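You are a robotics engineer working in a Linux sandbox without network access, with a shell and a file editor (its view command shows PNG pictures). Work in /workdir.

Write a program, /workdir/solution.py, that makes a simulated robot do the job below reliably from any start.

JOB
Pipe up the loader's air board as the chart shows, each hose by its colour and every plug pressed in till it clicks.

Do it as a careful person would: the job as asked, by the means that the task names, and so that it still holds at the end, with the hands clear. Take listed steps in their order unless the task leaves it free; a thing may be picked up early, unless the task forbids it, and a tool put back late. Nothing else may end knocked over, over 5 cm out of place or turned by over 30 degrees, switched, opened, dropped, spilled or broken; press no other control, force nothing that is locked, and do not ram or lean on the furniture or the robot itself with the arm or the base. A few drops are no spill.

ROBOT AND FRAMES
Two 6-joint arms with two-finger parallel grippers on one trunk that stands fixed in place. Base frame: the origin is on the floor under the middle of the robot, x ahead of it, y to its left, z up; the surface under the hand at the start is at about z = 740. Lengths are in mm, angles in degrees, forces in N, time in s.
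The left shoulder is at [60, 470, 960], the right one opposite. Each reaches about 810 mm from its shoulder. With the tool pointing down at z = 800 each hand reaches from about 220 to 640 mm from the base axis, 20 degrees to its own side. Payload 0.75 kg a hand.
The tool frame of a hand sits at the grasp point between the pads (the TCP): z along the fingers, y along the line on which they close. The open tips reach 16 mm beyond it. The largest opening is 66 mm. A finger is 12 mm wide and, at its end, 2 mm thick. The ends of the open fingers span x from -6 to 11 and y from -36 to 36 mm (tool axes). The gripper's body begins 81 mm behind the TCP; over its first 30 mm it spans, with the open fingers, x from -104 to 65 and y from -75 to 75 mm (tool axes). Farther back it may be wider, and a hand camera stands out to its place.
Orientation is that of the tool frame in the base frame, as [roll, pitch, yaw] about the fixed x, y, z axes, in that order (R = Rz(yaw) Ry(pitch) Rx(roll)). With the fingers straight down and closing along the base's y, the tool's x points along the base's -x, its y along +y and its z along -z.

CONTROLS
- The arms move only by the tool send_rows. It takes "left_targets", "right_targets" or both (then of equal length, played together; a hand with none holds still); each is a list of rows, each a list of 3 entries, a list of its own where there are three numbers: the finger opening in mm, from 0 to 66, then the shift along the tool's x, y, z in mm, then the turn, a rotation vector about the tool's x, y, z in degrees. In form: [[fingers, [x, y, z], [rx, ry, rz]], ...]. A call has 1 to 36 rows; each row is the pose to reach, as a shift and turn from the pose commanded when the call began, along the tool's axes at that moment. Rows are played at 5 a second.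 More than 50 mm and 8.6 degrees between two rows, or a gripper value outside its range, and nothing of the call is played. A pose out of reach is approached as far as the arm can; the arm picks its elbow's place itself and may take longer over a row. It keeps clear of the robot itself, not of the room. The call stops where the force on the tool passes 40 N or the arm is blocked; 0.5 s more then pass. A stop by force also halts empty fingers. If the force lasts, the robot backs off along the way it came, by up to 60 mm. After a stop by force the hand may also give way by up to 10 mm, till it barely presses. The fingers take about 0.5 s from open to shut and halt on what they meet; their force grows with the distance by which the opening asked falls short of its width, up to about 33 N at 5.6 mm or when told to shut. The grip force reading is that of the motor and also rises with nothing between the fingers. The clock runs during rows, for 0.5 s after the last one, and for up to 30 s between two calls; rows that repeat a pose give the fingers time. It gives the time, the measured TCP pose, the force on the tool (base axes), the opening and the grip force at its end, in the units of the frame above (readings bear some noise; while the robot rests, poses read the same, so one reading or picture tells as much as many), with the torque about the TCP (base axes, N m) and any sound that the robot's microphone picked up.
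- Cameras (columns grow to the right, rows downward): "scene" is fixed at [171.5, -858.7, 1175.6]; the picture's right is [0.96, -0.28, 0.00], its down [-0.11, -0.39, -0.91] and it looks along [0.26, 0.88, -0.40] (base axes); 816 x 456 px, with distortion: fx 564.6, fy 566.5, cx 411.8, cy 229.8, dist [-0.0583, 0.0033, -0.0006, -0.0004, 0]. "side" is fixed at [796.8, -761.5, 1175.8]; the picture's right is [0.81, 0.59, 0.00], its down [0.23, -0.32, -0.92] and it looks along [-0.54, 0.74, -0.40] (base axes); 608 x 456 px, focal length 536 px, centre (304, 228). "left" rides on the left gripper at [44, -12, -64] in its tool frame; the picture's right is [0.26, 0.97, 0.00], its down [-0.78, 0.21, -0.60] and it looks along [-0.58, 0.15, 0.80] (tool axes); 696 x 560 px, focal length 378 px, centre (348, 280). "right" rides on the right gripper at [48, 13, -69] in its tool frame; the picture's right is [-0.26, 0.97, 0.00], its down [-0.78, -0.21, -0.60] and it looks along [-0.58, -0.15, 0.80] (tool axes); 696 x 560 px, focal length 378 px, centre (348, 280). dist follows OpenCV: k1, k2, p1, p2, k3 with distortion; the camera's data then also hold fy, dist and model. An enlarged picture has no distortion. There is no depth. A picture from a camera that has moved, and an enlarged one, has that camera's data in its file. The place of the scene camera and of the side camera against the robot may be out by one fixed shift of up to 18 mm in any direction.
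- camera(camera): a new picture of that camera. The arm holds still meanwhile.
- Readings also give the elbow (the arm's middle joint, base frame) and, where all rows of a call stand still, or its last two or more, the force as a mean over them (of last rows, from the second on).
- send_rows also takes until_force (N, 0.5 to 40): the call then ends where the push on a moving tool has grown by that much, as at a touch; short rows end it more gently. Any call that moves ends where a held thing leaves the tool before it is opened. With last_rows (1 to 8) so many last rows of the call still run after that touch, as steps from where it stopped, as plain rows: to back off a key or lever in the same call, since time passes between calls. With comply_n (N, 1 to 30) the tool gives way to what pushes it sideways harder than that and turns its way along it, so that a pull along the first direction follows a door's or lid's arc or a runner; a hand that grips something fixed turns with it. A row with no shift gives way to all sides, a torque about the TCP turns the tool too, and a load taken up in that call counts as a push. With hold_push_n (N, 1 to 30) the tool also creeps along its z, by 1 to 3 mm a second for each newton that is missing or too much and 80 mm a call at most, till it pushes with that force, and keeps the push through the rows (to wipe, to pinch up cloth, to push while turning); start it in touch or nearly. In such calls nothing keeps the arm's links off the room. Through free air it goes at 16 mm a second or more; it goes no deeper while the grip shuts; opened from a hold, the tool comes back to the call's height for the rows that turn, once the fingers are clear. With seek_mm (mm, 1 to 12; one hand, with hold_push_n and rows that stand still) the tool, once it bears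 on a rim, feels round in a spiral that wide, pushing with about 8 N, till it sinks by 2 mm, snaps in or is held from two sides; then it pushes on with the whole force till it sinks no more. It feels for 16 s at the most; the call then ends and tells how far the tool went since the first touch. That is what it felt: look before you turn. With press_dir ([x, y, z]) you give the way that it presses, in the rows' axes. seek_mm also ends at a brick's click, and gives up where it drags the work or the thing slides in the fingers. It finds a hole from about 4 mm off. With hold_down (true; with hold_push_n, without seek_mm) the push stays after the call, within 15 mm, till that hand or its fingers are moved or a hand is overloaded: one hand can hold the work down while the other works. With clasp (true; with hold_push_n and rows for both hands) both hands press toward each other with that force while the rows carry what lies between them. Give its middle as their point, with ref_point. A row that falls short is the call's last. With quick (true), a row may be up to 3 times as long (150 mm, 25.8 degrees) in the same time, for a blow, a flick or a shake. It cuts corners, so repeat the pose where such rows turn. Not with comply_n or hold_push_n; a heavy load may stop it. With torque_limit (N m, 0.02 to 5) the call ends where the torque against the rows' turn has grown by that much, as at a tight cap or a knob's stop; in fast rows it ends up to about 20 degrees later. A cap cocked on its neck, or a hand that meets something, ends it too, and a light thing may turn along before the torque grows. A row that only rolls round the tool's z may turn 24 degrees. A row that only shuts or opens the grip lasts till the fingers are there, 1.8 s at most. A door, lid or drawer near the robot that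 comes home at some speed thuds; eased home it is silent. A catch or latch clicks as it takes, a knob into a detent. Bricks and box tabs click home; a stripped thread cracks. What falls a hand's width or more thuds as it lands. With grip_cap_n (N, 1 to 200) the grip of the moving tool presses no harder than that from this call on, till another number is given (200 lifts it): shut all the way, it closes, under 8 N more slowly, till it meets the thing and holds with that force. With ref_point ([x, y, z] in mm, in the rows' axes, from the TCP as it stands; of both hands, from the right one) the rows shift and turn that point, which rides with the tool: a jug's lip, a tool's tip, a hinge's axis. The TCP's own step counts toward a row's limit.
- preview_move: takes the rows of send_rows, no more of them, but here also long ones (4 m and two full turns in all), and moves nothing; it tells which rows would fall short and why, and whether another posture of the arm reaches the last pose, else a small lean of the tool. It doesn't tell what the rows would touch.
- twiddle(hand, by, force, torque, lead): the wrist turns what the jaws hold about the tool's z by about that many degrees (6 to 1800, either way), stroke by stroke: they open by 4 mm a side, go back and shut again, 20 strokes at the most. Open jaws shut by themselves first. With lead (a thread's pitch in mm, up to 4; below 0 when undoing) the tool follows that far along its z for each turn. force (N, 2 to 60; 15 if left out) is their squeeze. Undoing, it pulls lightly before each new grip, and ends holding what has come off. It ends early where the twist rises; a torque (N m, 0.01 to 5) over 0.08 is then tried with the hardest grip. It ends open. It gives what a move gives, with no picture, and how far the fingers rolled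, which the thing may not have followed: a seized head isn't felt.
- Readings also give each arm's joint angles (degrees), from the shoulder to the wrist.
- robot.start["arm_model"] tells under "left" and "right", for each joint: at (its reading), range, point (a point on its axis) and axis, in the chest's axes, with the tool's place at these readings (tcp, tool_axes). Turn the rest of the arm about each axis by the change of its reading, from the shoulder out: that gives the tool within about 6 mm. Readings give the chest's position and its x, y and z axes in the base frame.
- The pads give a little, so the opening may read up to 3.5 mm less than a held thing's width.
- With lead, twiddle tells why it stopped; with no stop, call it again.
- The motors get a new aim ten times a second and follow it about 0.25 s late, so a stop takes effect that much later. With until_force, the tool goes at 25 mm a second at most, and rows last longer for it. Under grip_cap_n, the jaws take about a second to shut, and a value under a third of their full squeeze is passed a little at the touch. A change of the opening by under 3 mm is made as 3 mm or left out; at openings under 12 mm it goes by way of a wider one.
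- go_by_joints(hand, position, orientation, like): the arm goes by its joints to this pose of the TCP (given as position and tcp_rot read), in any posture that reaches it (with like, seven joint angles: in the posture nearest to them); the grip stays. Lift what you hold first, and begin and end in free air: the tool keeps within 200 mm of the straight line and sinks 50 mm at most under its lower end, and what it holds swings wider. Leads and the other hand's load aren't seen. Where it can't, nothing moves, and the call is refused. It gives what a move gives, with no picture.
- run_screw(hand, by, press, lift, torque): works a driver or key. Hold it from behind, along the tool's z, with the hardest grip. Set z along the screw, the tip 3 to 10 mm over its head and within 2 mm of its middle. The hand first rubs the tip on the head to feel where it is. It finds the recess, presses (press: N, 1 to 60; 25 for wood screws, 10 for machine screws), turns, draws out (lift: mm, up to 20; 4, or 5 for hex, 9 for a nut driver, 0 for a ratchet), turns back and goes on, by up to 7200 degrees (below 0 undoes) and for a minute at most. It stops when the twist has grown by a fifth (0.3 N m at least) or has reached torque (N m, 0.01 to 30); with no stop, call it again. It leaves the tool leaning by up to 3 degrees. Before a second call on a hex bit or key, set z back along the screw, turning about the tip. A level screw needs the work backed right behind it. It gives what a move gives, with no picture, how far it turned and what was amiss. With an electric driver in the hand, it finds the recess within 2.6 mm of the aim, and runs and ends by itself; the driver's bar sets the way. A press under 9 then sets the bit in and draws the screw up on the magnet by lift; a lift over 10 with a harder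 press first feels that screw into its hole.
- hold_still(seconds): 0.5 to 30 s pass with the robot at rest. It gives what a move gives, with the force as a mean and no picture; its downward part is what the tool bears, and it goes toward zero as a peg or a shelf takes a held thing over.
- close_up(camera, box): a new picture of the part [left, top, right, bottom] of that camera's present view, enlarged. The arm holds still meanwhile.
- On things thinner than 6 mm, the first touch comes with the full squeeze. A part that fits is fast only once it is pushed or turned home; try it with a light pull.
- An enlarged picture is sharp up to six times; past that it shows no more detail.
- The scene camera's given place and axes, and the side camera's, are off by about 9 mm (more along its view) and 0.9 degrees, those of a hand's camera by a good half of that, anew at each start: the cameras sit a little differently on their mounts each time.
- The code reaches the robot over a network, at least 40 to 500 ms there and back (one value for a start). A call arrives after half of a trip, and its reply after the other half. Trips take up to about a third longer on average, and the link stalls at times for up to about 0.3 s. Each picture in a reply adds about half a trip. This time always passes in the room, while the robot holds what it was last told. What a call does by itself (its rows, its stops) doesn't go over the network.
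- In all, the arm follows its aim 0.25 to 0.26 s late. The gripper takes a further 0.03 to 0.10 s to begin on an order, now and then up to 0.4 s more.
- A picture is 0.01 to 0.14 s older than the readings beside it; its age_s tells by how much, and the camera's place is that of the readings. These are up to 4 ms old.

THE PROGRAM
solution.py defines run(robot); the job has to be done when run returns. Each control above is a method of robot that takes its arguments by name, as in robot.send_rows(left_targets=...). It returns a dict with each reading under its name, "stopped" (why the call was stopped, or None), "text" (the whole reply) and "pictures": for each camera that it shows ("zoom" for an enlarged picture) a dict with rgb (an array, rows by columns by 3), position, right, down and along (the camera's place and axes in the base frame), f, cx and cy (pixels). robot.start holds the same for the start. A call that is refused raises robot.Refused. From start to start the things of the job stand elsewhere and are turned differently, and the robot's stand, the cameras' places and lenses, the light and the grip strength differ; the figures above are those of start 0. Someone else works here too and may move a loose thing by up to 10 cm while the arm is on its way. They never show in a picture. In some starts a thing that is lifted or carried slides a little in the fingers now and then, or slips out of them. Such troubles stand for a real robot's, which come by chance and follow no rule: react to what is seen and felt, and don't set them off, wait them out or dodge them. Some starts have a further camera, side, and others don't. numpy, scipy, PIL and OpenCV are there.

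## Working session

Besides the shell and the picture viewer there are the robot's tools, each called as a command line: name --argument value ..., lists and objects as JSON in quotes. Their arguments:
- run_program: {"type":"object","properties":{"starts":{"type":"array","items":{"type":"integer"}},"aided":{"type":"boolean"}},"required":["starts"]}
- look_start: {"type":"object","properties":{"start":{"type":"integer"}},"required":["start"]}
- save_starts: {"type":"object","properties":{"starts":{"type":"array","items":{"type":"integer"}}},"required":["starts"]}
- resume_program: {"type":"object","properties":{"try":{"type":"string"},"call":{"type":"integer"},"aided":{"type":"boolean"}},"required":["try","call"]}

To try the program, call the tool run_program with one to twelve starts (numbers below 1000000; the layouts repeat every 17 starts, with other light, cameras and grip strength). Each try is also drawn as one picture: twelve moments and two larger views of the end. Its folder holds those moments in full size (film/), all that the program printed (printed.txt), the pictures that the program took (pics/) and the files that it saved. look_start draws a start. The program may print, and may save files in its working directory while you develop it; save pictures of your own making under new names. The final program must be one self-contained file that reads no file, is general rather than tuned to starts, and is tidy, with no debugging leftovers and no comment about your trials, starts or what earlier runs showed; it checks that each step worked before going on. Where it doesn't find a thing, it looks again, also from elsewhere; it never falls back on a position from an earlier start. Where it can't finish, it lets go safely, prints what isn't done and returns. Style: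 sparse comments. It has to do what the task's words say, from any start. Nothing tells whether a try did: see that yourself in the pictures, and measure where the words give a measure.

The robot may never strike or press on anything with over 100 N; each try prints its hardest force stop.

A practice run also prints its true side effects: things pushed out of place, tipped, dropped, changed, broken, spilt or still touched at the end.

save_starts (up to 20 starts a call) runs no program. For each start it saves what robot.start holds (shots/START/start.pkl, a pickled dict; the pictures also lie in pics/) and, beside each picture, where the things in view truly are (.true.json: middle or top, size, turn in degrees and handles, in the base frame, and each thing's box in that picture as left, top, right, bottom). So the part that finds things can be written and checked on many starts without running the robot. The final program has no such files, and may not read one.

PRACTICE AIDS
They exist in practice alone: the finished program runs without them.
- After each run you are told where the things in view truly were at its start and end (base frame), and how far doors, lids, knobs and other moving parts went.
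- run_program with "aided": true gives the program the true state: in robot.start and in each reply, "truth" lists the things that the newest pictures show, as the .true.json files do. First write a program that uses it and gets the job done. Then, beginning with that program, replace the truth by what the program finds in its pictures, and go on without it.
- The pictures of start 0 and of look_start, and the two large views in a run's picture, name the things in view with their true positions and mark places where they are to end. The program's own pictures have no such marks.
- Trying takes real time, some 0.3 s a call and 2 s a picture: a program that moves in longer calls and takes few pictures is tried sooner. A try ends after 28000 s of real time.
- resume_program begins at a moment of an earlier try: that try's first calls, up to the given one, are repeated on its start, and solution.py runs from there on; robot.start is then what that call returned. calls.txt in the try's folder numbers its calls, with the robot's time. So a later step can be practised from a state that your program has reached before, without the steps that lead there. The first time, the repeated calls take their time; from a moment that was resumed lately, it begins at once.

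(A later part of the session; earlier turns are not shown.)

View /workdir/runs/031_start5103/film.png

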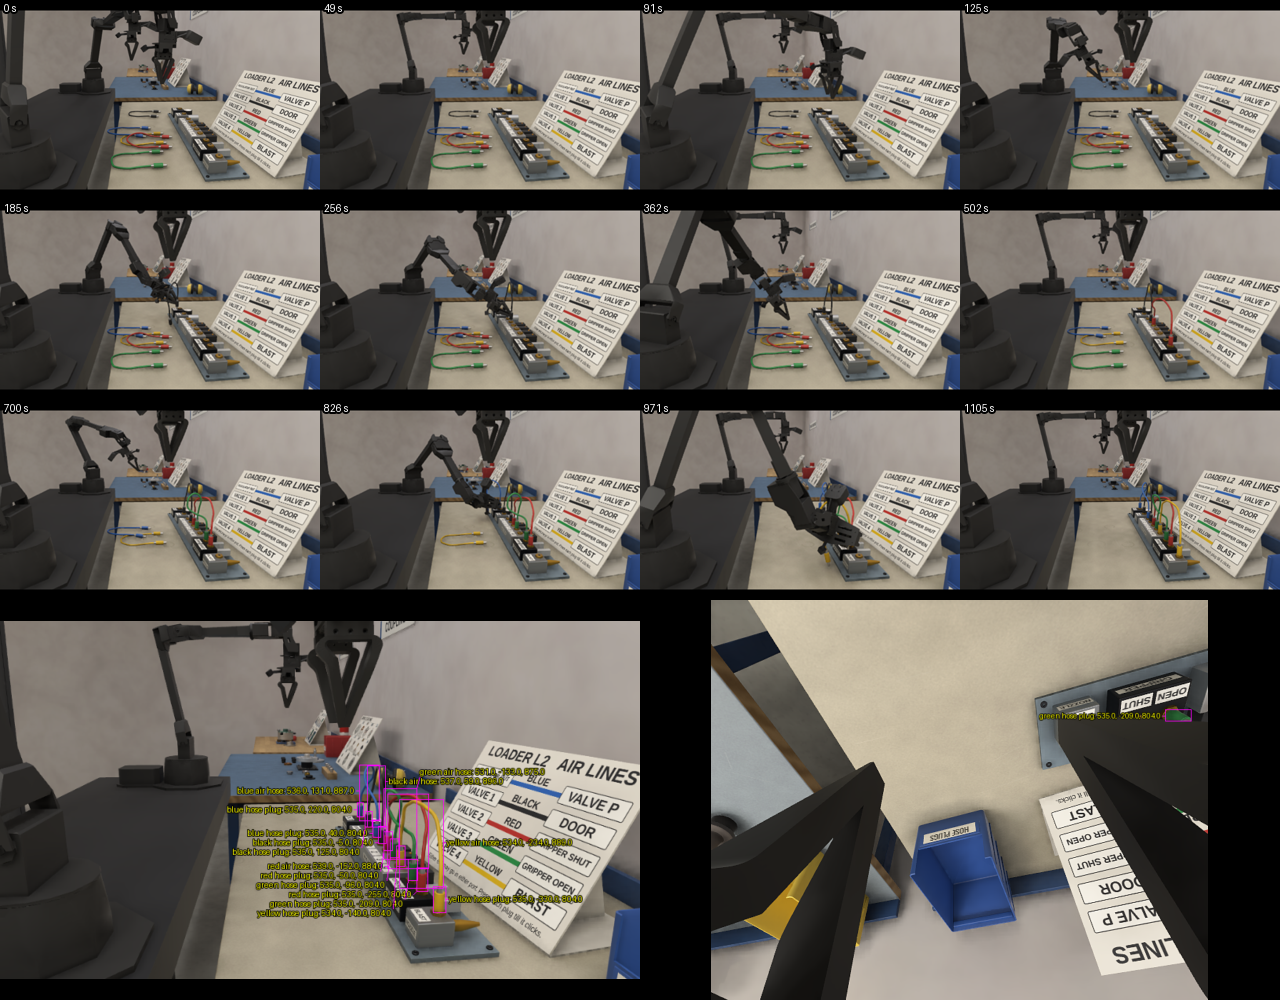

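```bash
cd /workdir; ls runs/031_start5103 | head; head -5 runs/031_start5103/calls.txt | cut -c1-250; for d in runs/031_*; do echo $d $(grep -c -i "thud" $d/calls.txt) $(grep -c -i "left the tool" $d/calls.txt) $(grep -c -i "click\|snap" $d/calls.txt); done; grep -n -i -B2 -A3 "left the tool" runs/031_start5101/calls.txt runs/031_start5103/calls.txt | cut -c1-260
```

```text
calls.txt
film
film.png
pics
printed.txt
solution.py
1 2.6 s send_rows
2 10.4 s send_rows
3 12.8 s send_rows
4 12.8 s camera
5 15.3 s send_rows
runs/031_start5101 0 0 0
runs/031_start5102 0 0 0
runs/031_start5103 0 0 0
runs/031_start5105 0 0 0
runs/031_start5106 0 0 0
runs/031_start5107 0 0 0
runs/031_start5109 0 0 0
runs/031_start5110 0 0 0
runs/031_start5111 0 0 0
runs/031_start5112 0 0 0
runs/031_start5113 0 0 0
runs/031_start5116 0 0 0
```

run_program --starts '[5100,5104,5108,5114,5115]'

```text
start 5100: the program ran to its end; ended at 1122 s after 583 calls; force stops 0; side effects: none; picture: runs/032_start5100/film.png
truly, at the start (base frame, mm): blue air hose middle [335.0, 99.0, 744.0]; blue hose plug middle [431.0, 144.0, 747.0], turned -92.0 degrees; blue hose plug middle [428.0, 48.0, 747.0], turned -92.0 degrees; black air hose middle [330.0, 271.0, 744.0]; black hose plug middle [426.0, 318.0, 747.0], turned -91.0 degrees; black hose plug middle [424.0, 221.0, 747.0], turned -91.0 degrees; red air hose middle [249.0, -238.0, 744.0]; red hose plug middle [291.0, -141.0, 748.0], turned -51.0 degrees; red hose plug middle [352.0, -215.0, 747.0], turned -51.0 degrees; green air hose middle [334.0, -367.0, 744.0]; green hose plug middle [430.0, -323.0, 747.0], turned -92.0 degrees; green hose plug middle [426.0, -419.0, 747.0], turned -92.0 degrees; yellow air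 hose middle [344.0, -117.0, 744.0]; yellow hose plug middle [430.0, -105.0, 747.0], turned -94.0 degrees; yellow hose plug middle [424.0, -200.0, 747.0], turned -94.0 degrees; hose chart middle [764.0, -160.0, 873.0], turned -91.0 degrees
truly, at the end (base frame, mm): blue air hose middle [541.0, 128.0, 891.0]; blue hose plug middle [535.0, 40.0, 804.0], turned 59.0 degrees; blue hose plug middle [535.0, 219.0, 804.0], turned 53.0 degrees; black air hose middle [534.0, 60.0, 896.0]; black hose plug middle [535.0, -5.0, 804.0], turned 72.0 degrees; black hose plug middle [535.0, 125.0, 804.0], turned 65.0 degrees; red air hose middle [534.0, -153.0, 885.0]; red hose plug middle [535.0, -255.0, 804.0], turned 77.0 degrees; red hose plug middle [535.0, -50.0, 804.0], turned 88.0 degrees; green air hose middle [541.0, -153.0, 897.0]; green hose plug middle [535.0, -210.0, 804.0], turned 127.0 degrees; green hose plug middle [535.0, -95.0, 804.0], turned 108.0 degrees; yellow air hose middle [551.0, -245.0, 883.0]; yellow hose plug middle [535.0, -329.0, 804.0], turned 133.0 degrees; yellow hose plug middle [535.0, -140.0, 804.0], turned 138.0 degrees

start 5104: the program ran to its end; ended at 1228 s after 579 calls; force stops 0; side effects: none; picture: runs/032_start5104/film.png
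truly, at the start (base frame, mm): blue air hose middle [343.0, 147.0, 747.0]; blue hose plug middle [437.0, 98.0, 748.0], turned -145.0 degrees; blue hose plug middle [358.0, 42.0, 747.0], turned -145.0 degrees; black air hose middle [359.0, 160.0, 744.0]; black hose plug middle [421.0, 246.0, 747.0], turned -62.0 degrees; black hose plug middle [465.0, 160.0, 747.0], turned -62.0 degrees; red air hose middle [304.0, -246.0, 744.0]; red hose plug middle [384.0, -176.0, 747.0], turned -76.0 degrees; red hose plug middle [407.0, -269.0, 747.0], turned -76.0 degrees; green air hose middle [334.0, -447.0, 744.0]; green hose plug middle [433.0, -410.0, 747.0], turned -96.0 degrees; green hose plug middle [422.0, -505.0, 747.0], turned -96.0 degrees; yellow air hose middle [385.0, -86.0, 744.0]; yellow hose plug middle [484.0, -51.0, 747.0], turned -98.0 degrees; yellow hose plug middle [472.0, -146.0, 747.0], turned -98.0 degrees
truly, at the end (base frame, mm): blue air hose middle [594.0, 79.0, 886.0]; blue hose plug middle [585.0, 170.0, 804.0], turned 121.0 degrees; blue hose plug middle [585.0, -9.0, 804.0], turned 110.0 degrees; black air hose middle [580.0, 12.0, 896.0]; black hose plug middle [585.0, -55.0, 804.0], turned 54.0 degrees; black hose plug middle [585.0, 75.0, 804.0], turned 53.0 degrees; red air hose middle [584.0, -202.0, 886.0]; red hose plug middle [585.0, -305.0, 804.0], turned 128.0 degrees; red hose plug middle [585.0, -100.0, 804.0], turned 124.0 degrees; green air hose middle [588.0, -203.0, 897.0]; green hose plug middle [585.0, -260.0, 804.0], turned 111.0 degrees; green hose plug middle [585.0, -145.0, 804.0], turned 112.0 degrees; yellow air hose middle [594.0, -283.0, 888.0]; yellow hose plug middle [585.0, -380.0, 804.0], turned 129.0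 degrees; yellow hose plug middle [585.0, -190.0, 804.0], turned 120.0 degrees
Setback: a move ended early (stopped in row 8 (left hand): the held thing left the tool; the commanded pose is now the measured one).

start 5108: the program ran to its end; ended at 988 s after 513 calls; force stops 0; side effects: none; picture: runs/032_start5108/film.png
truly, at the start (base frame, mm): blue air hose middle [255.0, 38.0, 745.0]; blue hose plug middle [353.0, 76.0, 747.0], turned -95.0 degrees; blue hose plug middle [345.0, -15.0, 748.0], turned -93.0 degrees; black air hose middle [317.0, 130.0, 744.0]; black hose plug middle [392.0, 197.0, 747.0], turned -70.0 degrees; black hose plug middle [425.0, 107.0, 747.0], turned -70.0 degrees; red air hose middle [243.0, -218.0, 744.0]; red hose plug middle [323.0, -148.0, 747.0], turned -76.0 degrees; red hose plug middle [347.0, -241.0, 747.0], turned -76.0 degrees; green air hose middle [329.0, -411.0, 744.0]; green hose plug middle [429.0, -377.0, 747.0], turned -98.0 degrees; green hose plug middle [416.0, -472.0, 747.0], turned -98.0 degrees; yellow air hose middle [342.0, -47.0, 744.0]; yellow hose plug middle [438.0, -1.0, 747.0], turned -91.0 degrees; yellow hose plug middle [436.0, -97.0, 747.0], turned -91.0 degrees
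truly, at the end (base frame, mm): blue air hose middle [537.0, 131.0, 888.0]; blue hose plug middle [535.0, 220.0, 804.0], turned 127.0 degrees; blue hose plug middle [535.0, 40.0, 804.0], turned 134.0 degrees; black air hose middle [534.0, 50.0, 896.0]; black hose plug middle [535.0, -5.0, 804.0], turned 79.0 degrees; black hose plug middle [535.0, 125.0, 804.0], turned 35.0 degrees; red air hose middle [533.0, -152.0, 886.0]; red hose plug middle [534.0, -254.0, 804.0], turned 76.0 degrees; red hose plug middle [535.0, -50.0, 804.0], turned 78.0 degrees; green air hose middle [541.0, -152.0, 897.0]; green hose plug middle [535.0, -210.0, 804.0], turned 126.0 degrees; green hose plug middle [535.0, -95.0, 804.0], turned 107.0 degrees; yellow air hose middle [538.0, -233.0, 889.0]; yellow hose plug middle [535.0, -329.0, 804.0], turned 128.0 degrees; yellow hose plug middle [535.0, -141.0, 804.0], turned 123.0 degrees

start 5114: the program ran to its end; ended at 1106 s after 562 calls; force stops 0; side effects: none; picture: runs/032_start5114/film.png
truly, at the start (base frame, mm): blue air hose middle [308.0, -46.0, 746.0]; blue hose plug middle [361.0, 43.0, 747.0], turned -59.0 degrees; blue hose plug middle [415.0, -32.0, 748.0], turned -57.0 degrees; black air hose middle [278.0, 256.0, 744.0]; black hose plug middle [354.0, 330.0, 747.0], turned -73.0 degrees; black hose plug middle [383.0, 238.0, 747.0], turned -73.0 degrees; red air hose middle [304.0, -185.0, 744.0]; red hose plug middle [408.0, -169.0, 747.0], turned -108.0 degrees; red hose plug middle [378.0, -260.0, 747.0], turned -108.0 degrees; green air hose middle [333.0, -387.0, 744.0]; green hose plug middle [433.0, -351.0, 747.0], turned -97.0 degrees; green hose plug middle [421.0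, -447.0, 747.0], turned -97.0 degrees; yellow air hose middle [317.0, -46.0, 746.0]; yellow hose plug middle [419.0, -9.0, 748.0], turned -96.0 degrees; yellow hose plug middle [403.0, -104.0, 747.0], turned -96.0 degrees
truly, at the end (base frame, mm): blue air hose middle [539.0, 127.0, 891.0]; blue hose plug middle [535.0, 40.0, 804.0], turned 61.0 degrees; blue hose plug middle [535.0, 220.0, 804.0], turned 40.0 degrees; black air hose middle [537.0, 60.0, 896.0]; black hose plug middle [535.0, -5.0, 804.0], turned 64.0 degrees; black hose plug middle [535.0, 125.0, 804.0], turned 64.0 degrees; red air hose middle [534.0, -151.0, 886.0]; red hose plug middle [535.0, -254.0, 804.0], turned 113.0 degrees; red hose plug middle [535.0, -50.0, 804.0], turned 111.0 degrees; green air hose middle [539.0, -153.0, 897.0]; green hose plug middle [535.0, -210.0, 804.0], turned 113.0 degrees; green hose plug middle [534.0, -95.0, 804.0], turned 108.0 degrees; yellow air hose middle [530.0, -239.0, 885.0]; yellow hose plug middle [535.0, -140.0, 804.0], turned 78.0 degrees; yellow hose plug middle [535.0, -329.0, 804.0], turned 42.0 degrees

start 5115: the program ran to its end; ended at 1025 s after 527 calls; force stops 0; side effects: none; picture: runs/032_start5115/film.png
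truly, at the start (base frame, mm): blue air hose middle [317.0, 91.0, 744.0]; blue hose plug middle [422.0, 105.0, 747.0], turned -110.0 degrees; blue hose plug middle [390.0, 14.0, 747.0], turned -110.0 degrees; black air hose middle [287.0, 249.0, 744.0]; black hose plug middle [393.0, 256.0, 747.0], turned -113.0 degrees; black hose plug middle [356.0, 168.0, 747.0], turned -113.0 degrees; red air hose middle [313.0, -233.0, 746.0]; red hose plug middle [411.0, -209.0, 747.0], turned -105.0 degrees; red hose plug middle [400.0, -291.0, 748.0], turned -97.0 degrees; green air hose middle [351.0, -293.0, 744.0]; green hose plug middle [456.0, -284.0, 747.0], turned -112.0 degrees; green hose plug middle [420.0, -373.0, 747.0], turned -112.0 degrees; yellow air hose middle [347.0, -57.0, 744.0]; yellow hose plug middle [453.0, -56.0, 747.0], turned -116.0 degrees; yellow hose plug middle [410.0, -142.0, 747.0], turned -116.0 degrees
truly, at the end (base frame, mm): blue air hose middle [591.0, 78.0, 891.0]; blue hose plug middle [585.0, -9.0, 804.0], turned 49.0 degrees; blue hose plug middle [585.0, 170.0, 804.0], turned 52.0 degrees; black air hose middle [584.0, 11.0, 896.0]; black hose plug middle [585.0, -55.0, 804.0], turned 55.0 degrees; black hose plug middle [585.0, 75.0, 804.0], turned 64.0 degrees; red air hose middle [583.0, -200.0, 886.0]; red hose plug middle [585.0, -304.0, 804.0], turned 126.0 degrees; red hose plug middle [585.0, -100.0, 804.0], turned 115.0 degrees; green air hose middle [587.0, -202.0, 897.0]; green hose plug middle [585.0, -260.0, 804.0], turned 124.0 degrees; green hose plug middle [585.0, -145.0, 804.0], turned 124.0 degrees; yellow air hose middle [594.0, -283.0, 889.0]; yellow hose plug middle [585.0, -380.0, 804.0], turned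 126.0 degrees; yellow hose plug middle [585.0, -190.0, 804.0], turned 121.0 degrees
```

View /workdir/runs/032_start5104/film.png

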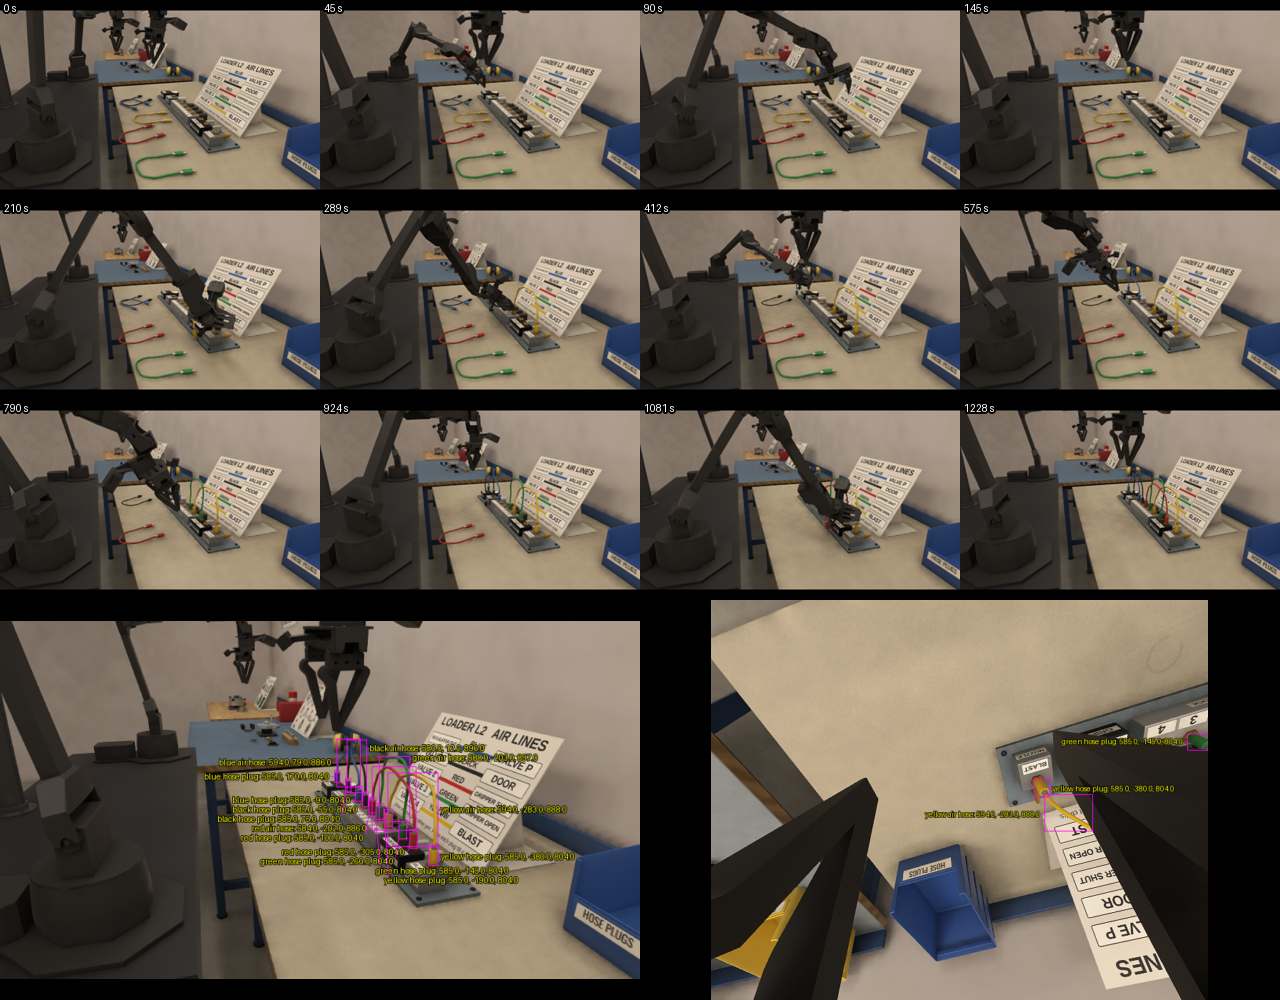

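```bash
cd /workdir && cmp solution.py runs/032_start5104/solution.py && cmp solution.py runs/031_start5101/solution.py && echo same; grep -n -i "truth\|aided\|open(\|pickle\|imwrite\|np.save\|np.load" solution.py; cat runs/03[12]_*/printed.txt
```

```text
same
Setback: a move ended early (stopped in row 6 (right hand): the held thing left the tool; the commanded pose is now the measured one).
Setback: a move ended early (stopped in row 7 (right hand): the held thing left the tool; the commanded pose is now the measured one).
Setback: a move ended early (stopped in row 8 (left hand): the held thing left the tool; the commanded pose is now the measured one).
```

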